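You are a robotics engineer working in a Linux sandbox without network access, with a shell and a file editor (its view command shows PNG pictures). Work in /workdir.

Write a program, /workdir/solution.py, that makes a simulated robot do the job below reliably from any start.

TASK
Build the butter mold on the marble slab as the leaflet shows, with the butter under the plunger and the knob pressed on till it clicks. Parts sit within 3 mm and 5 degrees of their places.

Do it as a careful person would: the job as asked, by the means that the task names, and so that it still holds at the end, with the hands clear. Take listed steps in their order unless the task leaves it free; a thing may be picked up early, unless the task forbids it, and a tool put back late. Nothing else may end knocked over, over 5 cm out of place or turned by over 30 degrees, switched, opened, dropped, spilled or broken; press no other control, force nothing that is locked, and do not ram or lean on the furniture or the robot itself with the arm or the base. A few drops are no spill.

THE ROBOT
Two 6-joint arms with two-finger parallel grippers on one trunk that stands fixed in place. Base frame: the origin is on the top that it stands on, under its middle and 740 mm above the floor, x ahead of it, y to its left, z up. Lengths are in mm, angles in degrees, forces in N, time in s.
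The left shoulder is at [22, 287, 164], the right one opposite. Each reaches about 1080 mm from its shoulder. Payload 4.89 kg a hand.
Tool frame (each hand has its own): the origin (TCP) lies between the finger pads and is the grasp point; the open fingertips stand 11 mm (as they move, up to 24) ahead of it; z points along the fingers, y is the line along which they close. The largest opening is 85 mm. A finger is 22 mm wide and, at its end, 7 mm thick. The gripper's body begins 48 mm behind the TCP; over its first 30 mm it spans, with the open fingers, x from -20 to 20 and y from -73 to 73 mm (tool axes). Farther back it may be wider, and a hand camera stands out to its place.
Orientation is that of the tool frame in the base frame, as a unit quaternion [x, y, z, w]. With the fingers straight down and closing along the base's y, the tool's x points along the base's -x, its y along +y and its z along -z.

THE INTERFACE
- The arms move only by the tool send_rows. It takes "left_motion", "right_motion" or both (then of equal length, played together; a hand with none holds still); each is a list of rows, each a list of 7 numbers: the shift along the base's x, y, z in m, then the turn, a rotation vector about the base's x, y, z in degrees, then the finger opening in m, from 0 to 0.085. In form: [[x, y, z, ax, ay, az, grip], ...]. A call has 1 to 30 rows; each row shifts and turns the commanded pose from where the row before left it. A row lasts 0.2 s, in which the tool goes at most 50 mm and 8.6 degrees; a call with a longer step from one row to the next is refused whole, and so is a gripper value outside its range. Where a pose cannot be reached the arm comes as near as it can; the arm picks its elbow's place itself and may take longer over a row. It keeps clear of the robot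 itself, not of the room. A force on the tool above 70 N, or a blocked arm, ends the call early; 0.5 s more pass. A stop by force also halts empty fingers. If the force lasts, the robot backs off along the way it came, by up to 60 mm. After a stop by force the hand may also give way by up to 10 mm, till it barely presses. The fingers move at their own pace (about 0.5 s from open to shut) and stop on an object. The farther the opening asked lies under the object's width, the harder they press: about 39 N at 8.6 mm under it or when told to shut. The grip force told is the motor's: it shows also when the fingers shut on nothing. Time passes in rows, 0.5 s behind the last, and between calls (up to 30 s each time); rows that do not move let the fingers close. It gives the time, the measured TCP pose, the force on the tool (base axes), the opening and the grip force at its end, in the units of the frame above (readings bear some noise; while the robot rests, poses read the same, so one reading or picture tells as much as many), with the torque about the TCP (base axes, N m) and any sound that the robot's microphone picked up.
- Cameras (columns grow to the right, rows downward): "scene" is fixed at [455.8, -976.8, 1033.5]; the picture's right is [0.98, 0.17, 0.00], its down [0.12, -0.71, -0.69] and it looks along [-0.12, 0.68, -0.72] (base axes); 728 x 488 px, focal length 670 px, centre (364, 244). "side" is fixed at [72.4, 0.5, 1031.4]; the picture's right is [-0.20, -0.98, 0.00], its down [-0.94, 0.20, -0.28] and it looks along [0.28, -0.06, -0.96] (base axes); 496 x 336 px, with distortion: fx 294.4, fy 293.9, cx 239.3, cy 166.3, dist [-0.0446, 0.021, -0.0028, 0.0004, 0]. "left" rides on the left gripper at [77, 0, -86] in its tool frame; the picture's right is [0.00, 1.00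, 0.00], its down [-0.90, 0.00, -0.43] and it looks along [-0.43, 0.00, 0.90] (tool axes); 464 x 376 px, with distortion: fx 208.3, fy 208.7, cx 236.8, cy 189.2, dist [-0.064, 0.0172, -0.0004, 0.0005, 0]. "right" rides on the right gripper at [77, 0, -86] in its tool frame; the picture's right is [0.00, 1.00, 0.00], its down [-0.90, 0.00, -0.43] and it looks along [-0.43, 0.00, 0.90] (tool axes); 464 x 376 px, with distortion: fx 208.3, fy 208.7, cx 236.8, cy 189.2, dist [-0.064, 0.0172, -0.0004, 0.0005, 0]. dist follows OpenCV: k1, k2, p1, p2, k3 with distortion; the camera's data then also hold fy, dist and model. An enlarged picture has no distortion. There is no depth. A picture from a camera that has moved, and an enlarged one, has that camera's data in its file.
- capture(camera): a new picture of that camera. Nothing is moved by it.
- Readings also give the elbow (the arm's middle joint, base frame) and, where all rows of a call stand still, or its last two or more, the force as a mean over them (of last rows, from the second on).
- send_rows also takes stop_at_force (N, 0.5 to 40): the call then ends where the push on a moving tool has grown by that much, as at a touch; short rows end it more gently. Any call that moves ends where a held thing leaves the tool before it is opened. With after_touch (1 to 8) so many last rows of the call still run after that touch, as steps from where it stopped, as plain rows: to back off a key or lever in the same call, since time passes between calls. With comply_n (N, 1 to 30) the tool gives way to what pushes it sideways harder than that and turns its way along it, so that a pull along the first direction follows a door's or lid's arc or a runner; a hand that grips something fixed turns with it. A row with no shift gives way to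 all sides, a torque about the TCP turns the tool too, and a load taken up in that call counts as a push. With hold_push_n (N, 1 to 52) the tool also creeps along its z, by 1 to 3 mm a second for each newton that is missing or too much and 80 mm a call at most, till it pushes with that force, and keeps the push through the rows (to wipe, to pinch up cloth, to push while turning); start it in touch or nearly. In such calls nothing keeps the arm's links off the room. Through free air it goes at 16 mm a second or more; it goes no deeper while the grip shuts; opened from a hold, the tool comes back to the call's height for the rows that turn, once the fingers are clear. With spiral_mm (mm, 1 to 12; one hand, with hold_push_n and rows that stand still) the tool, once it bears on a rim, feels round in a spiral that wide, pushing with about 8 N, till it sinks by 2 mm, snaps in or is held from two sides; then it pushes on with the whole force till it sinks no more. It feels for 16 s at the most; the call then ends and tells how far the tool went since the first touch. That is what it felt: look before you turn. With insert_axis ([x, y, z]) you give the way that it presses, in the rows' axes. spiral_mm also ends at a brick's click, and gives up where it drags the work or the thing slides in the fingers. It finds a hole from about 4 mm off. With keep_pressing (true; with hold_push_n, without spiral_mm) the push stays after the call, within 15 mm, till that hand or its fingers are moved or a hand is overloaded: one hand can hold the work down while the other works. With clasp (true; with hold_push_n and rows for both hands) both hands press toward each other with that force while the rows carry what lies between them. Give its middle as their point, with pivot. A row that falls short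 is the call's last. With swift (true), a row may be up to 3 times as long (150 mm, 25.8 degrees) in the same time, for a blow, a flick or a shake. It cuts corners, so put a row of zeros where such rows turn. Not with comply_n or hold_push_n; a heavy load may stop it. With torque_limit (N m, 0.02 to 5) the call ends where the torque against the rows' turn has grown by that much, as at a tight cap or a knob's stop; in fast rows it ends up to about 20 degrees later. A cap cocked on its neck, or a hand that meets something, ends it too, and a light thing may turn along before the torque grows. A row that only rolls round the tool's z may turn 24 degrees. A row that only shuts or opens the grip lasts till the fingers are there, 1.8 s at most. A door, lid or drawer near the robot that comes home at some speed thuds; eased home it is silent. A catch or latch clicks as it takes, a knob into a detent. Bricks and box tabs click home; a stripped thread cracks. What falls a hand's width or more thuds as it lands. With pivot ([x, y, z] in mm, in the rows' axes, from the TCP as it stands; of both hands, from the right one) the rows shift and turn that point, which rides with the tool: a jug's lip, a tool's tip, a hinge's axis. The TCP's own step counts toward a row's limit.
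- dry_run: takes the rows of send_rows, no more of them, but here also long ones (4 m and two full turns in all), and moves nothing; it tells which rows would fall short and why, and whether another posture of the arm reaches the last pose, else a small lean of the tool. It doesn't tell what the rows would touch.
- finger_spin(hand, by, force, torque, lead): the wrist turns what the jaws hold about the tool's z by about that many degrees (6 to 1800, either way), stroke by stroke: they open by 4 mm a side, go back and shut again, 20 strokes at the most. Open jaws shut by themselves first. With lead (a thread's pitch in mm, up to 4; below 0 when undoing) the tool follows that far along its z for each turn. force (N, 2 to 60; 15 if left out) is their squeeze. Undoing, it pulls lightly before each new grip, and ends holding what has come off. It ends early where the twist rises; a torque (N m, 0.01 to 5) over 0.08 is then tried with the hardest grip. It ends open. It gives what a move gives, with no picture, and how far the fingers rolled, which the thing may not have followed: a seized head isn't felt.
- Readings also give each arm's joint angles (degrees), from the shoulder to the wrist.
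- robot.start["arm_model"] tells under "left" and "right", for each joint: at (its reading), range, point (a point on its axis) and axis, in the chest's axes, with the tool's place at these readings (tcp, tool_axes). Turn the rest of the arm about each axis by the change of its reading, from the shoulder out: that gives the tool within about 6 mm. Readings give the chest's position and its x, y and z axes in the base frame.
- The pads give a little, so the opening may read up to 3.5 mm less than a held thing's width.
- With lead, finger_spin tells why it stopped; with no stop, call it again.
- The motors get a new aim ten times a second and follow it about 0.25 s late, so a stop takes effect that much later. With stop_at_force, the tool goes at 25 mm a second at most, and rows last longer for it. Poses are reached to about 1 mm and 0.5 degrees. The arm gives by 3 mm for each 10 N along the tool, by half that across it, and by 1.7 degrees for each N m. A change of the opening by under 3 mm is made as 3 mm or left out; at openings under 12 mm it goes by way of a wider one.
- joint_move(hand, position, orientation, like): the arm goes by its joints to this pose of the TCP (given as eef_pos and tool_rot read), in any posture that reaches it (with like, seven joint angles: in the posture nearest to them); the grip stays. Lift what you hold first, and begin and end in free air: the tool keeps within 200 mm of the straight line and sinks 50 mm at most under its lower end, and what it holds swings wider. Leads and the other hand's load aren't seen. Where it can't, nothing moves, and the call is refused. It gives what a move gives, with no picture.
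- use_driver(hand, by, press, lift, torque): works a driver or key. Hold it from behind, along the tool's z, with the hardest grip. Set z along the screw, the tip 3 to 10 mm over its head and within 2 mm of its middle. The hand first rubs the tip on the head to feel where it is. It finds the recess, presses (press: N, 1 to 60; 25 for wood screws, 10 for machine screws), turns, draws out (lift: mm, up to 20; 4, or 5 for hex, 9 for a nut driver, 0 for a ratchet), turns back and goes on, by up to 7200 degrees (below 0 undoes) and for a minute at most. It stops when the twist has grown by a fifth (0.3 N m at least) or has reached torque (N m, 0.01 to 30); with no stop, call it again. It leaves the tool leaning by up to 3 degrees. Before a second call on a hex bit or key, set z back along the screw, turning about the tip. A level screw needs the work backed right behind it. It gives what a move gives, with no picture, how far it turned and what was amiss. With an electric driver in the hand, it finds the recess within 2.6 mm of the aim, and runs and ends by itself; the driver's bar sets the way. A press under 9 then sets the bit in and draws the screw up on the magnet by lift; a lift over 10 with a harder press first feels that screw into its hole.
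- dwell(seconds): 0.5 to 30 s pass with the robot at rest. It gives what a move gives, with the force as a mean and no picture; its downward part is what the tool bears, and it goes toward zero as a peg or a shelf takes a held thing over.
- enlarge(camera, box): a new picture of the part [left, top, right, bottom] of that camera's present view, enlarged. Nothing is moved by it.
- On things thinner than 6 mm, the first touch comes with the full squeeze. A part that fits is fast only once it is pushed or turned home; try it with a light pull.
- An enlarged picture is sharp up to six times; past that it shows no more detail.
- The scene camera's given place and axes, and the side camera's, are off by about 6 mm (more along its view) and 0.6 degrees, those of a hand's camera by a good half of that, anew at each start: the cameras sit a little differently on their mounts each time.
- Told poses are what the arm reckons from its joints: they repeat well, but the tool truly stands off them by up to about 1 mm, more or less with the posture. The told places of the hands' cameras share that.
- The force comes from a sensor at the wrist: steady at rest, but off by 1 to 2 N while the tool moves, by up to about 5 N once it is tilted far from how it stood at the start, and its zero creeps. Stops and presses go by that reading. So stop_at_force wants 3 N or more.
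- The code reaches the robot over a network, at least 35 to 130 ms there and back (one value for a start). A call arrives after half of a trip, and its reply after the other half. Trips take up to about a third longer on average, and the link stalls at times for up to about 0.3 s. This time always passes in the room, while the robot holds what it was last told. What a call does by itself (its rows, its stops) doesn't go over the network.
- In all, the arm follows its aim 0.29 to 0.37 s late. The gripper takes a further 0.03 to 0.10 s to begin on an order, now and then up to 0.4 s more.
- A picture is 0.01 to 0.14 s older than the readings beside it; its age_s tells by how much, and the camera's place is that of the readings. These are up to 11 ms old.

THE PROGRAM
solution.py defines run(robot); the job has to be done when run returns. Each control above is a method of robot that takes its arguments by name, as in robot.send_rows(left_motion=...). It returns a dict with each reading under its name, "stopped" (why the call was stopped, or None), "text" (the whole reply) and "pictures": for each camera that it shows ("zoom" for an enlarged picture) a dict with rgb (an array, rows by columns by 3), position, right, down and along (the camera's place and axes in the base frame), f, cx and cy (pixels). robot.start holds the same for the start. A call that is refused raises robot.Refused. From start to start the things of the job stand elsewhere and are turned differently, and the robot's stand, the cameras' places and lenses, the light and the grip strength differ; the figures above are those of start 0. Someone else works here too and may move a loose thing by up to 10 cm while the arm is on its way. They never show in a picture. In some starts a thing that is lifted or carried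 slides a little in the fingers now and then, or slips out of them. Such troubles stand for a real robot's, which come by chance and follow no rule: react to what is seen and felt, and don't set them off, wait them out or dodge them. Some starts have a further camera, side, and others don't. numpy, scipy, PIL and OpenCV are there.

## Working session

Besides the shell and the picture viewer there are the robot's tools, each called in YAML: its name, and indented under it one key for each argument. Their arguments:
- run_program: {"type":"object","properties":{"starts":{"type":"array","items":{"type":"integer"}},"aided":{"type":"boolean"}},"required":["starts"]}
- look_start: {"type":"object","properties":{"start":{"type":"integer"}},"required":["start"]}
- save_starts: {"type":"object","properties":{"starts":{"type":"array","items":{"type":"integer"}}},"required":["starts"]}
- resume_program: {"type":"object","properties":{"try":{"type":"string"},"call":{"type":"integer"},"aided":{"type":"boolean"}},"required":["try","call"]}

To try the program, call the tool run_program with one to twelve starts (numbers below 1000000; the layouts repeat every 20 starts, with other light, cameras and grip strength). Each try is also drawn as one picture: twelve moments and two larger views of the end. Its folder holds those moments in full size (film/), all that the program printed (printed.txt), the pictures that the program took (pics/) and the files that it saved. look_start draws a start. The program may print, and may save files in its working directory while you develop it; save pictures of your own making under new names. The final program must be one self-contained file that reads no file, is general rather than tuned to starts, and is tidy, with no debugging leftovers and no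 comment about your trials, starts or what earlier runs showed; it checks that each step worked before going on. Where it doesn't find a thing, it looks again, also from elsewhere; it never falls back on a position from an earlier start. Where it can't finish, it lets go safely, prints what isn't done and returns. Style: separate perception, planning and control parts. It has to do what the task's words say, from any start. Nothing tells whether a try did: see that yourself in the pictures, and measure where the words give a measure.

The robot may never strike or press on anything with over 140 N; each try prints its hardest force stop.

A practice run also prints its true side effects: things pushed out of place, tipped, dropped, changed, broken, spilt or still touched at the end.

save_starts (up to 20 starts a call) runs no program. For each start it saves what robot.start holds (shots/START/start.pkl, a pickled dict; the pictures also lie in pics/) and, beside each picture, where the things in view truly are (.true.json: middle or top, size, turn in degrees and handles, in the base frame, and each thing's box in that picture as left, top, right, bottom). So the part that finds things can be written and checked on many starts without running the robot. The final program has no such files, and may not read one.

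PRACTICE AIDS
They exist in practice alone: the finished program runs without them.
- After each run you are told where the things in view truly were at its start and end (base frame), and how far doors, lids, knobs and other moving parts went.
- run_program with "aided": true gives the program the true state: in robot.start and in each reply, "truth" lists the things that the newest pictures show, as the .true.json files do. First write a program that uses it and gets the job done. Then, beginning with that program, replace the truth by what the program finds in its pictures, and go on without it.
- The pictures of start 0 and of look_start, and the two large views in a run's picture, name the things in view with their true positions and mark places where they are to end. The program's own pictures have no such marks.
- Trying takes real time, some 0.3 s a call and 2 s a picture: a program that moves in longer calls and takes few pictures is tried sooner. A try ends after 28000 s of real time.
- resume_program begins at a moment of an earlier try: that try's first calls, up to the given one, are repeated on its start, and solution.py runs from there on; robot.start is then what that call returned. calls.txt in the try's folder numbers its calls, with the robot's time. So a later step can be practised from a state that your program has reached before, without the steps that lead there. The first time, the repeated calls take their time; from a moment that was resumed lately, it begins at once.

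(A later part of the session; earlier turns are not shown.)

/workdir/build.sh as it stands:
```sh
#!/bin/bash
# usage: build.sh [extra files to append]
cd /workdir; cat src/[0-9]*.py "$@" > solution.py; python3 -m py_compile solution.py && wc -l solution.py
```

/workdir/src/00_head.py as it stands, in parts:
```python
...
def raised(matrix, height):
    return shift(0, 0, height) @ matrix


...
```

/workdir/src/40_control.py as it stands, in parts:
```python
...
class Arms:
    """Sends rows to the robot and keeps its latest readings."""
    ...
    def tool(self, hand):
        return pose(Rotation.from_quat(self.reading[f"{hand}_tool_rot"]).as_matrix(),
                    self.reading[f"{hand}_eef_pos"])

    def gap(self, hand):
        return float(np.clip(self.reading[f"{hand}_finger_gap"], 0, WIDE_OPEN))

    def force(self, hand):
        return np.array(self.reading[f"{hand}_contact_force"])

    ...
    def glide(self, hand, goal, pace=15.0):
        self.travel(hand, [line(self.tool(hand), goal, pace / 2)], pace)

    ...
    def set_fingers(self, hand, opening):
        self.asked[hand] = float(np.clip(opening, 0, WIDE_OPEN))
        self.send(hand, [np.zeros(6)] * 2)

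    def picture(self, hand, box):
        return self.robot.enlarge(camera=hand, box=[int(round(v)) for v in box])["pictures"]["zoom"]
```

```bash
cd /workdir; cat src/50_job.py dev/dbg.py dev/h.py dev/exp3.py; cat mont.py summ.py
```

```text
# ======================================================================================
# Job
# ======================================================================================

SEEN, SURE = 0.42, 0.55     # agreements at which a pose counts as found, and as confirmed
LOOKOUTS = {"right": [HOME["right"], shift(220, -200, 350) @ DOWN, shift(380, -120, 380) @ DOWN],
            "left": [HOME["left"], shift(260, 160, 380) @ DOWN, shift(380, 200, 380) @ DOWN]}


class Workshop:
    """The robot at the table: it moves among the known things, and looks to keep them known."""

    def __init__(self, robot):
        self.arms, self.scene = Arms(robot), Scene()
        self.lenses = robot.start["pictures"]
        self.gains, self.mounts = {}, {hand: np.eye(4) for hand in HANDS}
        self.loads, self.holds = dict.fromkeys(HANDS), dict.fromkeys(HANDS, np.eye(4))

    def stance(self, hand):
        tool, load = self.arms.tool(hand), self.loads[hand]
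        if load is not None:
            load.pose = tool @ self.holds[hand]
        return Stance(hand, tool, self.arms.gap(hand), load, self.holds[hand])

    def space(self, hand):
        return Space(self.scene, self.stance(hand), self.stance(OTHER[hand]))

    def go(self, hand, goal):
        if abs(untwist(inverse(goal) @ self.arms.tool(hand))).max() < 2:
            return
        legs = self.space(hand).route(goal)
        if legs is None:
            raise Trouble(f"no free way for the {hand} hand")
        self.arms.travel(hand, legs, 40 if self.loads[hand] is None else 25)

    def go_home(self):
        """Sends the empty hands home, the one that is in the other's way first."""
        hands = [hand for hand in HANDS if self.loads[hand] is None]
        for hand in sorted(hands, key=lambda hand: self.space(hand).route(HOME[hand]) is None):
            self.go(hand, HOME[hand])

    def go_viewing(self, hand, target, options, watch=None):
        legs = plan_view(self.space(hand), target, options, watch)
        if legs:
            self.arms.travel(hand, legs)
        return bool(legs)

    def look(self, hand, target=None, radius=None):
        """A view of all that the hand's camera sees, or of that radius around the target."""
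        stance, lens = self.stance(hand), self.lenses[hand]
        size = np.array(lens["rgb"].shape[1::-1])
        corner, extent = np.zeros(2), size
        if target is not None:
            local = apply(inverse(stance.tool @ CAMERA), target)
            focus = lens["f"] / max(local[2], 30)
            extent = size * np.clip(2 * radius * focus / size[1], 1 / 6, 1)
            corner = ([lens["cx"], lens["cy"]] + focus * local[:2] - extent / 2).clip(0, size - extent)
        picture = self.arms.picture(hand, [*corner, *(corner + extent)])
        if hand not in self.gains:
            self.gains[hand] = white_balance(picture["rgb"])
        return View(picture, self.gains[hand], self.mounts[hand],
                    screens(stance, self.stance(OTHER[hand])))

    def look_at(self, hand, thing, border=15):
        return self.look(hand, thing.centre, thing.shape.radius + border)

    def besides(self, thing):
        return [other for other in self.scene.things if other is not thing]

    def spot(self, thing, hand, wide, askew):
        """The best agreement and pose of the thing among the patches of its colour in the view."""
        shape, known = thing.shape, self.besides(thing)
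        evidence = evidence_for(shape.colour, wide, known, self.scene.wall)
        fixture = shape in (SLAB, TRAY, RACK)
        least = 0.2 * (shape.radius * wide.scale(wide.onto_level(wide.size / 2, 20))) ** 2
        found = [(0, thing.pose)]
        for pixel in blobs_in(evidence, least):
            rough = best_guesses(shape, poses_under(shape, wide, pixel, 0 if fixture else 6, askew),
                                 [wide], [evidence], 8)
            if rough[0][0] < 0.25:
                continue
            trial = Thing(thing.name, shape, rough[0][1])
            close = self.look_at(hand, trial, 30)
            score = best_fit(trial, [guess for _, guess in rough], [close], known,
                             LEVEL if fixture else GROUNDED)
            found.append((score, trial.pose))
        return max(found, key=lambda entry: entry[0])

    def find(self, thing, hands):
        """Looks for the thing all over the table, from one lookout after another."""
        if thing in self.scene.things:
            self.scene.things.remove(thing)
        for askew, index, hand in itertools.product((False, True), range(3), hands):
            if self.loads[hand] is None and self.space(hand).route(LOOKOUTS[hand][index]):
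                self.go(hand, LOOKOUTS[hand][index])
                score, thing.pose = self.spot(thing, hand, self.look(hand), askew)
                if score > SEEN:
                    self.scene.things.append(thing)
                    return
        raise Trouble(f"the {thing.name} is not to be seen")

    def leave_start(self):
        """Lifts the hands over the leaflet's height, then takes them home."""
        for hand in HANDS:
            tool = self.arms.tool(hand)
            self.arms.glide(hand, raised(tool, max(5, HOME[hand][2, 3] - tool[2, 3])), 30)
        self.go_home()

    def calibrate(self, hand):
        """Finds how the hand's camera sits on its mount, from several views of the slab."""
        slab = self.scene.slab
        views = [self.look_at(hand, slab)]
        for azimuth, slant, distance in ((180, 30, 280), (70, 25, 240), (-70, 25, 260), (0, 5, 220)):
            options = [(abs(off) / 30, bearing(azimuth + off, slant), distance) for off in (0, -30, 30)]
            if self.go_viewing(hand, slab.centre, options):
                views.append(self.look_at(hand, slab))
        change = fit({slab: LEVEL}, views, self.scene.things, (14, 12, *COARSE, 1), MOUNT_ERROR)
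        self.go(hand, HOME[hand])
        if len(views) < 3 or agreement(slab, views, self.scene.things) < SURE:
            raise Trouble(f"the views of the {hand} camera do not agree")
        self.mounts[hand] = self.mounts[hand] @ change

    def survey(self):
        scene = self.scene
        self.leave_start()
        leaflet = find_leaflet([self.look(hand) for hand in HANDS])
        if leaflet is not None:
            scene.things.append(leaflet)
            scene.wall = leaflet.pose[0, 3] + 175
        self.find(scene.slab, HANDS[::-1])
        for hand in HANDS:
            self.calibrate(hand)
        self.find(Thing("rack", RACK, np.eye(4)), HANDS[::-1])
        self.find(Thing("tray", TRAY, np.eye(4)), HANDS)
        for step in STEPS:
            part = Thing(f"{step.name}", step.shape, np.eye(4))
            self.find(part, HANDS[::-1] if step.shape in (LONG, SHORT) else HANDS)

    def review(self):
        """From home, notices the things that have been moved and finds them again."""
        self.go_home()
        scene = self.scene
        for hand in HANDS:
            things = [thing for thing in scene.things if thing.shape.colour
                      and thing not in scene.built]
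            for thing in gone_from(self.look(hand), things, scene.things):
                self.find(thing, (hand, OTHER[hand]))
                self.go_home()

    def inspect(self, part):
        """Finds the exact pose of a loose part from two sides, with the nearer hand."""
        hand = min(HANDS, key=lambda hand: length(HOME[hand][:3, 3] - part.centre))
        views, nearby = [], []
        for _ in range(2):
            earlier = [view.eye - part.centre for view in views]
            options = [(abs(slant - 32) / 20 + sum(max(0, 45 - angle(bearing(azimuth, slant), other))
                                                   for other in earlier) / 8,
                        bearing(azimuth, slant), 250)
                       for azimuth in range(0, 360, 30) for slant in (17, 32)]
            space = Space(self.scene, self.stance(hand), self.stance(OTHER[hand]))
            if self.go_viewing(hand, part.centre, options, part.corners[::7] + 12 * UP):
                views.append(self.look_at(hand, part, 20))
                nearby.append(self.look_at(hand, part, 110))
        known, shape = self.besides(part), part.shape
        evidences = [evidence_for(shape.colour, view, known, self.scene.wall) for view in views]
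        expected = part.pose
        for askew in (False, True) if views else ():
            guesses = poses_under(shape, views[0], views[0].project(apply(expected, shape.centre)), 6, askew)
            guesses = [guess for _, guess in best_guesses(shape, guesses, views, evidences, 5)]
            if best_fit(part, [expected] + guesses, views, known) > SURE:
                return hand
        self.find(part, (hand, OTHER[hand]))
        raise Trouble(f"the {part.name} did not lie as expected")


class Builder:
    """Carries out the leaflet's steps."""

    def __init__(self, shop):
        self.shop, self.arms, self.scene = shop, shop.arms, shop.scene

    def holder(self):
        return next((hand for hand in HANDS if self.shop.loads[hand] is not None), None)

    def pick(self, step):
        shop, arms = self.shop, self.arms
        shop.review()
        homes = {hand: Stance(hand, HOME[hand], WIDE_OPEN) for hand in HANDS}
        parts = self.scene.loose(step.shape)
        plan = plan_pick(self.scene, homes, parts, step) if len(parts) > 1 else None
        part = plan[0].load if plan else parts[0]
        looker = shop.inspect(part)
        plan = plan_pick(self.scene, homes, [part], step)
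        if plan is None:
            raise Trouble(f"no grip on the {part.name} will do")
        stance, way = plan
        hand = stance.hand
        if hand != looker:
            shop.go_home()
        arms.set_fingers(hand, way.opening)
        shop.go(hand, way.outside)
        self.confirm_unmoved(hand, part)
        if arms.feel(hand, way.tool, 8, 5):
            arms.glide(hand, way.outside)
            raise Trouble(f"the fingers met something on the way to the {part.name}")
        arms.settle(hand, way.tool, 0.5, 2)
        arms.set_fingers(hand, stance.opening - (3 if step.shape is BUTTER else 10))
        if abs(arms.gap(hand) - stance.opening + 1) > 3.5:
            arms.set_fingers(hand, way.opening)
            arms.glide(hand, way.outside)
            raise Trouble(f"the fingers did not close on the {part.name}")
        shop.loads[hand], shop.holds[hand] = part, inverse(arms.tool(hand)) @ part.pose
        self.width = arms.gap(hand)
        arms.glide(hand, way.above, 10)
        self.confirm_held(hand)

    def confirm_unmoved(self, hand, part):
        expected, things = part.pose, self.scene.things
        score = best_fit(part, [expected], [self.shop.look_at(hand, part)], things, GROUNDED)
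        distance, degrees = part.deviation(expected)
        part.pose = expected
        if score < SEEN or distance > 5 or degrees > 8:
            raise Trouble(f"the {part.name} has moved")

    def confirm_held(self, hand):
        part = self.shop.stance(hand).load
        if self.arms.gap(hand) < self.width - 1.5:
            self.shop.loads[hand] = None
            self.arms.set_fingers(hand, WIDE_OPEN)
            raise Trouble(f"the {part.name} slipped out")

    def measure(self, step, part, hands):
        """Fits the part and the mold to fresh views; gives the part's agreement."""
        scene = self.scene
        middle = apply(scene.seat(step), step.shape.centre) + step.entry / 2 * UP
        views = [self.shop.look(hand, middle, 65 if step.shape is KNOB else 105) for hand in hands]
        fit({scene.slab: FIXED, **dict.fromkeys(scene.built, SNUG), part: FREE}, views, scene.things,
            COARSE + (0.7,))
        return agreement(part, views, scene.things)

    def measure_hold(self, step, hand):
        self.confirm_held(hand)
        stance = self.shop.stance(hand)
        score = self.measure(step, stance.load, HANDS)
        if score < SEEN:
            raise Trouble(f"the {stance.load.name} is not seen in the fingers")
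        self.shop.holds[hand] = inverse(stance.tool) @ stance.load.pose

    def post_observer(self, step, hand):
        """Puts the other hand where its camera sees the held part and its seat from the side."""
        seat, closing = self.scene.seat(step), self.arms.tool(hand)[:3, 1]
        middle = apply(seat, step.shape.centre) + step.entry / 2 * UP
        watch = np.r_[apply(seat, step.shape.corners[::5]) + (step.entry + 5) * UP]
        options = [(abs(slant - 55) / 15 + (1 - abs(bearing(azimuth, 90) @ closing)) + far / 40,
                    bearing(azimuth, slant), 260 + far)
                   for azimuth in range(0, 360, 20) for slant in (40, 55, 65) for far in (0, 60)]
        self.arms.set_fingers(OTHER[hand], WIDE_OPEN)
        self.shop.go_viewing(OTHER[hand], middle, options, watch)

    def place(self, step):
        shop, arms, scene, hand = self.shop, self.arms, self.scene, self.holder()
        part = shop.loads[hand]
        shop.go_home()
        plan = plan_placing(scene, shop.stance(hand), shop.stance(OTHER[hand]), step)
        if plan is None:
            raise Trouble(f"the {part.name} cannot be seated with this grip")
        seat, way = plan
        shop.go(hand, way.above)
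        self.post_observer(step, hand)
        same = inverse(scene.seat(step)) @ seat

        def tool_at(height):
            return raised(scene.seat(step) @ same, height) @ inverse(shop.holds[hand])

        self.measure_hold(step, hand)
        arms.settle(hand, tool_at((way.above @ shop.holds[hand])[2, 3] - seat[2, 3]), 1, 1)
        arms.feel(hand, tool_at(step.entry + 4), 8, 5)
        for _ in range(4):
            self.measure_hold(step, hand)
            miss = untwist(inverse(raised(scene.seat(step) @ same, step.entry + 4)) @ part.pose)
            if length(miss[:2]) < 0.35 and length(miss[3:]) < 0.4:
                break
            arms.settle(hand, tool_at(step.entry + 4))
        drop = release_pose(step, seat, shop.holds[hand])[2, 3] - seat[2, 3]
        arms.feel(hand, tool_at(drop if drop else -2), 10, 4)
        if step.shape is KNOB:
            arms.feel(hand, tool_at(-15), 40, 2)
        arms.set_fingers(hand, way.opening)
        shop.stance(hand)
        shop.loads[hand] = None
        arms.glide(hand, way.outside)
        part.pose = scene.seat(step) @ same
        score = self.measure(step, part, HANDS)
        distance, degrees = part.deviation(scene.slab.pose @ step.place)
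        if score < SEEN or distance > 3 or degrees > 5:
            raise Trouble(f"the {part.name} does not sit in its place")
        scene.built.append(part)

    def build(self):
        for step in STEPS:
            for attempt in range(3):
                try:
                    if self.holder() is None:
                        self.pick(step)
                    self.place(step)
                    break
                except Trouble as trouble:
                    print(f"{step.name}: {trouble}")
            else:
                return


def run(robot):
    shop = Workshop(robot)
    shop.survey()
    Builder(shop).build()
    shop.go_home()


# ---- development aids (not part of the final program) ----
import pickle, time, traceback
np.set_printoptions(precision=2, suppress=True, linewidth=170)
DBG = dict(n=0, log=[], shop=None, truth={})
def _overlay(v, things, scenery):
    im = np.clip(v.rgb * 1.2, 0, 255).astype(np.uint8)
    for t in things:
        m = match_edges(t, v, scenery, 1.0)
        if m is None: continue
        good = (m.weights > .3) & (abs(m.offsets) < max(.7, 1 / v.scale(t.centre)))
        for p, g in zip(v.project(apply(t.pose, m.marks)), good):
            cv2.circle(im, tuple(p.round().astype(int).tolist()), 0, (0, 255, 255) if g else (255, 0, 255), 2)
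    return cv2.copyMakeBorder(im, 0, max(0, 384 - im.shape[0]), 0, max(0, 464 - im.shape[1]), 0)[:384, :464]
def _save(tag, views, things, scenery):
    DBG['n'] += 1
    cv2.imwrite(f"o{DBG['n']:03d}_{tag.replace(' ', '_')}.jpg", np.hstack([_overlay(v, things, scenery) for v in views])[..., ::-1])
    return DBG['n']
def _say(*a): print(f"[{DBG['calls']:3d} {DBG['shop'].arms.reading['clock']:5.0f}]", *a)
def _wrap(owner, name, after):
    inner = owner[name] if isinstance(owner, dict) else getattr(owner, name)
    def outer(*a, **k):
        t0 = time.process_time(); r = inner(*a, **k); DBG['dt'] = time.process_time() - t0
        after(r, *a, **k); return r
    if isinstance(owner, dict): owner[name] = outer
    else: setattr(owner, name, outer)
def _ypr(T): return Rotation.from_matrix(T[:3, :3]).as_euler('ZYX', degrees=True).round(1)
_wrap(globals(), 'best_fit', lambda r, t, g, v, s, *f: _say(f"  fit {t.name} {r:.2f}", t.centre.round(1), _ypr(t.pose), '#', _save('fit_' + t.name, v, [t], s), f"{DBG['dt']:.1f}s"))
def _agree(r, t, v, s): DBG['views'] = v
_wrap(globals(), 'agreement', _agree)
def _measured(r, b, step, part, hands):
    seat = part.nearest(b.scene.seat(step))
    _say(f"  measure {part.name} {r:.2f} off", untwist(inverse(seat) @ part.pose), '#', _save('m_' + part.name, DBG['views'], b.scene.mold + [part], b.scene.things))
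_wrap(Builder, 'measure', _measured)
_wrap(Arms, 'feel', lambda r, a, h, g, f, p: _say('  feel', h, 'stop' if r else 'free', 'left', (g[:3, 3] - a.tool(h)[:3, 3]).round(2), 'F', a.force(h), a.reading['stopped'] or '', a.sounds))
_wrap(Arms, 'set_fingers', lambda r, a, h, o: _say('  fingers', h, round(o, 1), 'gap', a.gap(h), 'N', a.reading[h + '_gripper_force']))
_wrap(globals(), 'plan_pick', lambda r, *a: _say('plan_pick', r and (r[0].hand, r[0].load.name, r[1].tool[:3, 3].round(), 'lean', angle(r[1].tool[:3, 2], -UP).round(), 'open', r[1].opening), f"{DBG['dt']:.1f}s"))
_wrap(globals(), 'plan_view', lambda r, s, *a: (r is None or DBG['dt'] > 4) and _say('plan_view', s.stance.hand, r is not None, f"{DBG['dt']:.1f}s"))
_wrap(globals(), 'gone_from', lambda r, v, t, s: r and _say('gone', [x.name for x in r], '#', _save('gone', [v], r, s)))
class _Spy:
    def __init__(s, r): s.r = r; s.start = r.start; s.Refused = r.Refused; DBG['calls'] = 0
    def __getattr__(s, n):
        def call(**k):
            DBG['calls'] += 1; r = getattr(s.r, n)(**k)
            extra = [l for l in r['text'].splitlines() if any(w in l.lower() for w in ('sound', 'click', 'thud', 'heard', 'short', 'slip', 'left the'))]
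            if extra or (r.get('stopped') and 'stop_at_force' not in k): print('      >>', n, r.get('stopped'), extra)
            return r
        return call
_init = Workshop.__init__
def _new(s, r): _init(s, r); DBG['shop'] = s
Workshop.__init__ = _new
_run = run
def run(robot):
    try: _run(_Spy(robot))
    except Exception: print(traceback.format_exc())
import sys,pickle,glob,time; sys.path.insert(0,'/workdir')
from solution import *
np.set_printoptions(precision=2,suppress=True,linewidth=170)
SH={'marble slab':SLAB,'long mold board':LONG,'short mold board':SHORT,'cold butter block':BUTTER,'butter plunger':PLUNGER,'mold yoke':YOKE,'plunger knob':KNOB,'green rack board':RACK,'green parts board':TRAY}
def files(pat='runs/00[78]_start*/D.pkl'): return sorted(glob.glob(pat),key=lambda f:int(f.split('start')[1].split('/')[0]))
def truth(D):
    out=[]
    for t in D['truth']:
        if t['name'] in SH: s=SH[t['name']]; th=Thing(t['name'],s,shift(*t['centre'])@turn('z',t['yaw'])@shift(*-s.centre)); th.tilt=t['tilt']; out.append(th)
        if 'leaflet' in t['name']: th=Thing('leaflet',LEAFLET,shift(t['centre'][0],t['centre'][1],0)@turn('z',t['yaw']+90)@shift(-96,0,0)); th.tilt=0; out.append(th)
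    return out
def mk(D,k,mount=None):
    P=D[k]; h=P['hand']
    v=View(P,white_balance(D['wide_'+h]['rgb']),np.eye(4) if mount is None else mount[h],[Thing('g',gripper(85,False),P['tool']),Thing('g',gripper(85),P['other'])]); v.raw=P['rgb']; return v
def overlay(v,things,scenery=(),sc=1):
    im=cv2.resize(np.clip(v.rgb*1.2,0,255).astype(np.uint8),None,fx=sc,fy=sc,interpolation=cv2.INTER_CUBIC)
    for t in things:
        m=match_edges(t,v,[o for o in scenery if o is not t],1.0)
        if m is None: continue
        good=(m.weights>.3)&(abs(m.offsets)<max(.7,1/v.scale(t.centre)))
        for p,g in zip(v.project(apply(t.pose,m.marks)),good): cv2.circle(im,tuple(((p+.5)*sc-.5).round().astype(int).tolist()),1 if sc>1 else 0,(0,255,255) if g else (255,0,255),-1 if sc>1 else 2)
    return im
def montage(ims,cols,out='/tmp/m.png'):
    h=max(i.shape[0] for i in ims); w=max(i.shape[1] for i in ims); M=np.zeros((h*((len(ims)+cols-1)//cols),w*cols,3),np.uint8)
    for n,i in enumerate(ims): M[n//cols*h:n//cols*h+i.shape[0],n%cols*w:n%cols*w+i.shape[1]]=i
    cv2.imwrite(out,M[...,::-1])
PAL=dict(light=(240,190,110),dark=(200,30,0),butter=(255,255,0),white=(255,255,255),green=(0,150,0),table=(70,70,90),black=(0,0,0))
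def classes(v):
    im=np.zeros(v.rgb.shape,np.uint8)
    for k,m in v.masks.items(): im[m]=PAL[k]
    return im


def run(robot):
    arms = Arms(robot)
    for o in (45, 42, 39, 34):
        arms.set_fingers('right', o); print(o, arms.gap('right'), arms.reading['right_gripper_force'])
        r = robot.dwell(seconds=2); print('   later', r['right_finger_gap'], r['right_gripper_force'])
        arms.set_fingers('right', 68)
        cv2.imwrite(f'b{o}.png', arms.picture('right', [130, 150, 340, 320])['rgb'][..., ::-1])
    print(arms.text)
    arms.set_fingers('right', 45); print(45, arms.gap('right'), arms.reading['right_gripper_force'])
    arms.set_fingers('right', 68)
    arms.glide('right', raised(arms.tool('right'), 60))
    cv2.imwrite('b_end.png', arms.picture('right', [150, 120, 320, 260])['rgb'][..., ::-1])
import sys
from PIL import Image
out=sys.argv[1]; cols=int(sys.argv[2]); fs=sys.argv[3:]
ims=[Image.open(f).convert('RGB') for f in fs]
w=max(i.width for i in ims);h=max(i.height for i in ims)
M=Image.new('RGB',(w*cols,h*((len(ims)+cols-1)//cols)))
for k,i in enumerate(ims): M.paste(i,(k%cols*w,k//cols*h))
M.save(out)
import json,glob,pickle
for s in range(20):
    d=pickle.load(open(f'shots/{s}/start.pkl','rb'))
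    print('== start',s,list(d['pictures']),d['left_eef_pos'],d['right_eef_pos'],d['chest position'])
    seen={}
    for f in glob.glob(f'shots/{s}/pics/*.true.json'):
        for t in json.load(open(f))['things']:
            seen[(t['name'],tuple(t['centre']))]=t
    for k in sorted(seen):
        t=seen[k]
        print('  ',t['name'],[int(x) for x in t['centre']],[int(x) for x in t['size']],t['yaw'],t['tilt'],t['foot_top_z'],{a:b for a,b in t.items() if a not in('name','centre','size','yaw','tilt','foot_top_z','box')} or '')
```

View /workdir/start0/pics/000_scene.png

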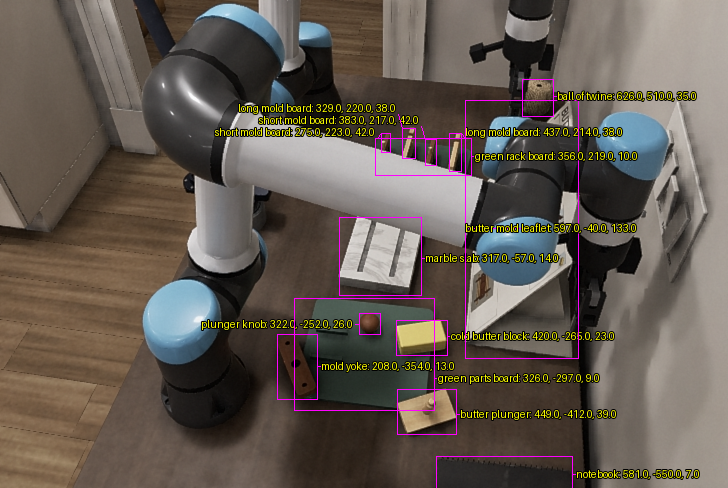

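```bash
cd /workdir; ls runs/011_start25 runs/010_start25 | head -120; cat runs/011_start25/printed.txt; python3 mont.py /tmp/m.png 3 runs/011_start25/b*.png; tail -30 runs/010_start25/printed.txt
```

```text
runs/010_start25:
calls.txt
film
film.png
o001_fit_slab.jpg
o002_fit_rack.jpg
o003_fit_rack.jpg
o004_fit_rack.jpg
o005_fit_rack.jpg
o006_fit_rack.jpg
o007_fit_rack.jpg
o008_fit_rack.jpg
o009_fit_rack.jpg
o010_fit_rack.jpg
o011_fit_tray.jpg
o012_fit_first_long_board.jpg
o013_fit_first_long_board.jpg
o014_fit_second_long_board.jpg
o015_fit_first_short_board.jpg
o016_fit_first_short_board.jpg
o017_fit_first_short_board.jpg
o018_fit_first_short_board.jpg
o019_fit_second_short_board.jpg
o020_fit_second_short_board.jpg
o021_fit_second_short_board.jpg
o022_fit_butter.jpg
o023_fit_plunger.jpg
o024_fit_plunger.jpg
o025_fit_yoke.jpg
o026_fit_knob.jpg
o027_fit_second_long_board.jpg
o028_fit_second_long_board.jpg
o029_m_second_long_board.jpg
o030_m_second_long_board.jpg
o031_m_second_long_board.jpg
o032_m_second_long_board.jpg
o033_fit_first_long_board.jpg
o034_fit_first_long_board.jpg
o035_m_first_long_board.jpg
o036_m_first_long_board.jpg
o037_m_first_long_board.jpg
o038_m_first_long_board.jpg
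o039_m_first_long_board.jpg
o040_m_first_long_board.jpg
o041_fit_first_short_board.jpg
o042_fit_first_short_board.jpg
o043_m_first_short_board.jpg
o044_m_first_short_board.jpg
o045_m_first_short_board.jpg
o046_m_first_short_board.jpg
o047_m_first_short_board.jpg
o048_m_first_short_board.jpg
o049_fit_second_short_board.jpg
o050_fit_second_short_board.jpg
o051_m_second_short_board.jpg
o052_m_second_short_board.jpg
o053_m_second_short_board.jpg
o054_m_second_short_board.jpg
o055_m_second_short_board.jpg
o056_m_second_short_board.jpg
o057_fit_butter.jpg
o058_fit_butter.jpg
o059_m_butter.jpg
o060_m_butter.jpg
pics
printed.txt
solution.py

runs/011_start25:
b34.png
b39.png
b42.png
b45.png
b_end.png
calls.txt
film
film.png
pics
printed.txt
solution.py
45 46.4 3.0
   later 46.4 3.2
42 44.8 8.7
   later 44.8 9.3
39 44.0 14.0
   later 44.0 14.6
34 40.0 15.6
   later 40.0 17.2
clock: 474.2
left_eef_pos: [300.0, 329.4, 349.8]
left_tool_rot: [-0.001, 1.0, 0.002, 0.001]
left_contact_force: [-0.4, -0.4, 0.4]
left_mean force: [-0.25, -0.41, 0.19]
left_torque: [0.06, -0.08, -0.02]
left_finger_gap: 30.0
left_gripper_force: 0.1
left_joint angles: [-10.6, -38.1, 0.0, 114.3, 76.4, 90.2, -10.5]
left_elbow: [-196.0, 365.0, 499.0]
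right_eef_pos: [427.2, -166.5, 48.3]
right_tool_rot: [0.33, 0.944, -0.001, -0.002]
right_contact_force: [-0.1, 0.7, 0.6]
right_mean force: [-0.14, 0.66, 0.74]
right_torque: [-0.11, 0.01, -0.05]
right_finger_gap: 68.3
right_gripper_force: 0.0
right_joint angles: [17.1, 9.0, 0.0, 129.4, 138.2, 89.9, 55.6]
right_elbow: [120.9, -394.0, 584.0]
right joints allow a turn about the tool's z of: [120.0, -230.0]
chest position: [0.1, -0.1, 163.9]
chest axes: [[1.0, 0.0, 0.0], [0.0, 1.0, 0.0], [0.0, 0.0, 1.0]]
45 45.6 0.0
[238   350]   fit second short board 0.60 [267.1 340.9  40.9] [88.5  0.1 -0. ] # 49 1.1s
[238   350] plan_pick ('left', 'second short board', array([267., 339.,  52.]), 'lean', np.float64(10.0), 'open', 30) 0.3s
[239   353]   fingers left 30 gap 30.0 N 0.0
[242   361]   fit second short board 0.67 [268.1 341.6  41.4] [88.5 -0.2  0.1] # 50 0.3s
[243   365]   feel left free left [0.25 0.05 0.1 ] F [ 0.6 -0.9  0.6]  []
[244   366]   fingers left 0 gap 10.0 N 27.1
[247   376]   fingers right 85.0 gap 85.0 N 0.0
[250   381]   measure second short board 0.84 off [ 1.83  0.77 88.06  0.47  0.06  0.32] # 51
[252   385]   feel left free left [ 0.08 -0.12 -0.27] F [-0.6  0.1  0.3]  []
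[254   385]   measure second short board 0.81 off [-0.36  0.16 56.12 -0.06  0.33 -0.12] # 52
[262   392]   measure second short board 0.81 off [ 0.36 -0.43 55.77  0.12 -0.1  -0.07] # 53
[270   399]   measure second short board 0.80 off [-0.07 -0.6  55.85  0.08 -0.23 -0.13] # 54
[278   407]   measure second short board 0.79 off [-0.15 -0.75 56.34 -0.09  0.16  0.22] # 55
[285   418]   feel left free left [-0.35  0.2  -2.34] F [-0.6  0.4  3.5]  []
[286   419]   fingers left 30.0 gap 30.0 N 0.0
[289   421]   measure second short board 0.66 off [ 0.33 -0.04 -0.06  0.23  0.02  0.48] # 56
[299   439]   fit butter 0.98 [ 427.2 -166.7   23.7] [141.1   0.   -0.1] # 57 0.4s
[299   439] plan_pick ('right', 'butter', array([ 427., -167.,   47.]), 'lean', np.float64(0.0), 'open', 68) 0.3s
[300   441]   fingers right 68 gap 68.0 N 0.0
[302   447]   fit butter 0.96 [ 427.2 -167.3   23.8] [141.1  -0.4   0.1] # 58 0.1s
[303   450]   feel right free left [-0.34  0.64 -0.31] F [-0.4  0.2  0.5]  []
[305   452]   fingers right 45 gap 46.4 N 3.2
      >> send_rows stopped in row 24 (right hand): the held thing left the tool; the commanded pose is now the measured one ['heard: thud', 'stopped in row 24 (right hand): the held thing left the tool; the commanded pose is now the measured one']
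butter: the right hand did not get where it was sent
[309   465]   fingers left 85.0 gap 85.0 N 0.0
[312   468]   measure butter 0.00 off [  2.93  -6.85 105.47 -14.84  10.09   3.01] # 59
butter: the butter is not seen in the fingers
[314   473]   fingers left 85.0 gap 85.0 N 0.0
[317   477]   measure butter 0.00 off [  3.06  -5.88 106.49 -11.7    9.12   1.77] # 60
butter: the butter is not seen in the fingers
```

View /tmp/m.png

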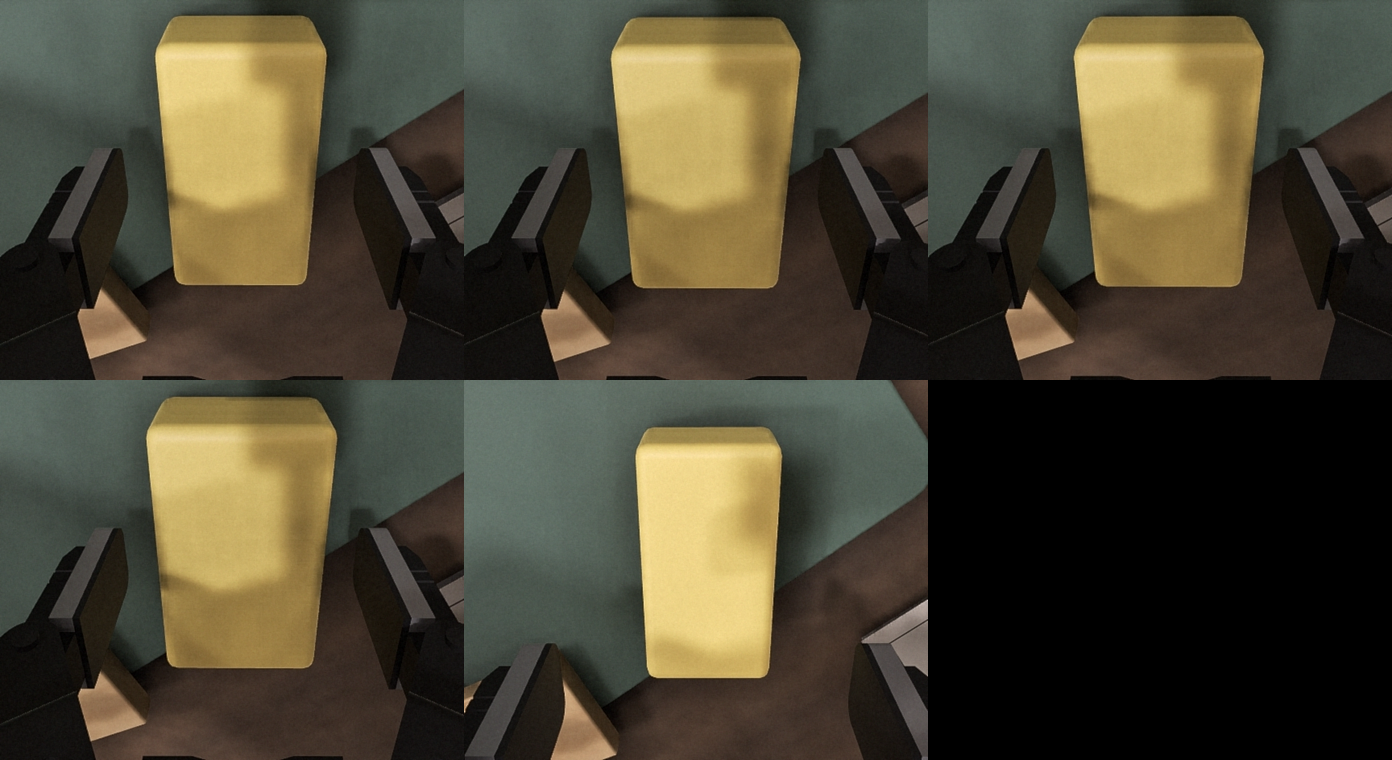

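```bash
cd /workdir; cat > dev/exp4.py <<'EOF'


def run(robot):
    arms = Arms(robot)
    def say(tag): print(tag, 'gap', arms.gap('right'), 'N', arms.reading['right_gripper_force'], 'F', arms.force('right'), arms.reading['clock'])
    t0 = arms.tool('right')
    arms.set_fingers('right', 42); say('grip')
    arms.glide('right', raised(t0, 40), 8); say('up')
    for i in range(4):
        arms.reading.update(robot.dwell(seconds=20)); say('dwell')
        cv2.imwrite(f'b{i}.png', arms.picture('right', [130, 150, 340, 320])['rgb'][..., ::-1])
    arms.glide('right', t0, 8); say('down')
    arms.set_fingers('right', 68)
    arms.set_fingers('right', 45); say('45')
    arms.set_fingers('right', 68)
    arms.glide('right', raised(arms.tool('right'), 60))
EOF
./build.sh dev/exp4.py
```

```text
1640 solution.py
```

resume_program:
  try: "010_start25"
  call: 304

```text
start 25: the program ran to its end; ended at 546 s after 15 calls; force stops 0; side effects: none; picture: runs/012_start25/film.png
truly, at the start (base frame, mm): marble slab middle [325.0, 61.0, 14.0], turned -83.0 degrees; long mold board middle [430.0, 337.0, 38.0], turned -92.0 degrees; short mold board middle [376.0, 339.0, 42.0], turned -92.0 degrees; long mold board middle [322.0, 340.0, 38.0], turned -92.0 degrees; short mold board middle [268.0, 342.0, 42.0], turned -92.0 degrees; cold butter block middle [427.0, -167.0, 23.0], turned -39.0 degrees; butter plunger middle [442.0, -292.0, 42.0], turned 77.0 degrees; mold yoke middle [240.0, -273.0, 14.0], turned -73.0 degrees; plunger knob middle [294.0, -120.0, 26.0], turned 36.0 degrees; butter mold leaflet middle [595.0, 65.0, 133.0], turned -89.0 degrees; green rack board middle [349.0, 339.0, 10.0], turned -92.0 degrees; ball of twine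 middle [626.0, 610.0, 35.0], turned -160.0 degrees; green parts board middle [346.0, -195.0, 9.0], turned -90.0 degrees
truly, at the end (base frame, mm): marble slab middle [325.0, 61.0, 14.0], turned -83.0 degrees; long mold board middle [294.0, 58.0, 50.0], turned 97.0 degrees; short mold board middle [320.0, 111.0, 62.0], turned -174.0 degrees; long mold board middle [358.0, 65.0, 50.0], turned 97.0 degrees; short mold board middle [332.0, 12.0, 62.0], turned -173.0 degrees; cold butter block middle [427.0, -167.0, 23.0], turned -38.0 degrees; butter plunger middle [442.0, -292.0, 42.0], turned 77.0 degrees; mold yoke middle [240.0, -273.0, 14.0], turned -73.0 degrees; plunger knob middle [294.0, -120.0, 26.0], turned 36.0 degrees; green parts board middle [346.0, -195.0, 9.0], turned -90.0 degrees; butter mold leaflet middle [595.0, 65.0, 133.0], turned -89.0 degrees; notebook middle [581.0, -450.0, 7.0], turned -86.0 degrees; green rack board middle [348.0, 339.0, 10.0], turned -92.0 degrees
grip gap 44.8 N 9.5 F [-1.4 -0.6  4. ] 452.8
up gap 44.8 N 9.2 F [-0.6 -0.1 -1. ] 454.9
dwell gap 44.8 N 9.1 F [-0.7  0.1 -1.1] 475.4
dwell gap 44.8 N 9.1 F [-0.7  0.  -1.1] 496.2
dwell gap 44.8 N 9.1 F [-0.7  0.3 -1.1] 516.8
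dwell gap 44.8 N 9.3 F [-0.6  0.  -1.2] 537.5
down gap 44.8 N 9.2 F [-0.7  0.   0.2] 539.6
45 gap 45.9 N 3.7 F [-0.1  0.3  1.3] 542.5
```

```bash
cd /workdir; sed -i "s/set_fingers('right', 42)/set_fingers('right', 39.5)/; s/range(4)/range(2)/" dev/exp4.py; ./build.sh dev/exp4.py
```

```text
1640 solution.py
```

resume_program:
  try: "010_start25"
  call: 304

```text
start 25: the program ran to its end; ended at 505 s after 11 calls; force stops 0; side effects: none; picture: runs/013_start25/film.png
truly, at the start (base frame, mm): marble slab middle [325.0, 61.0, 14.0], turned -83.0 degrees; long mold board middle [430.0, 337.0, 38.0], turned -92.0 degrees; short mold board middle [376.0, 339.0, 42.0], turned -92.0 degrees; long mold board middle [322.0, 340.0, 38.0], turned -92.0 degrees; short mold board middle [268.0, 342.0, 42.0], turned -92.0 degrees; cold butter block middle [427.0, -167.0, 23.0], turned -39.0 degrees; butter plunger middle [442.0, -292.0, 42.0], turned 77.0 degrees; mold yoke middle [240.0, -273.0, 14.0], turned -73.0 degrees; plunger knob middle [294.0, -120.0, 26.0], turned 36.0 degrees; butter mold leaflet middle [595.0, 65.0, 133.0], turned -89.0 degrees; green rack board middle [349.0, 339.0, 10.0], turned -92.0 degrees; ball of twine middle [626.0, 610.0, 35.0], turned -160.0 degrees; green parts board middle [346.0, -195.0, 9.0], turned -90.0 degrees
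truly, at the end (base frame, mm): marble slab middle [325.0, 61.0, 14.0], turned -83.0 degrees; long mold board middle [294.0, 58.0, 50.0], turned 97.0 degrees; short mold board middle [320.0, 111.0, 62.0], turned -174.0 degrees; long mold board middle [358.0, 65.0, 50.0], turned 97.0 degrees; short mold board middle [332.0, 12.0, 62.0], turned -173.0 degrees; cold butter block middle [427.0, -166.0, 23.0], turned -38.0 degrees; butter plunger middle [442.0, -292.0, 42.0], turned 77.0 degrees; mold yoke middle [240.0, -273.0, 14.0], turned -73.0 degrees; plunger knob middle [294.0, -120.0, 26.0], turned 36.0 degrees; green parts board middle [346.0, -195.0, 9.0], turned -90.0 degrees; butter mold leaflet middle [595.0, 65.0, 133.0], turned -89.0 degrees; notebook middle [581.0, -450.0, 7.0], turned -86.0 degrees; green rack board middle [348.0, 339.0, 10.0], turned -92.0 degrees
grip gap 44.3 N 15.6 F [-0.7 -0.3  4.6] 452.8
up gap 44.0 N 15.2 F [-0.6 -0.1 -1. ] 454.9
dwell gap 44.0 N 15.1 F [-0.7  0.1 -1.1] 475.4
dwell gap 44.0 N 15.2 F [-0.4  0.3 -1. ] 496.2
down gap 44.0 N 15.1 F [-0.6 -0.2  0.5] 498.4
45 gap 46.4 N 4.0 F [-0.7 -0.1  2. ] 500.9
```

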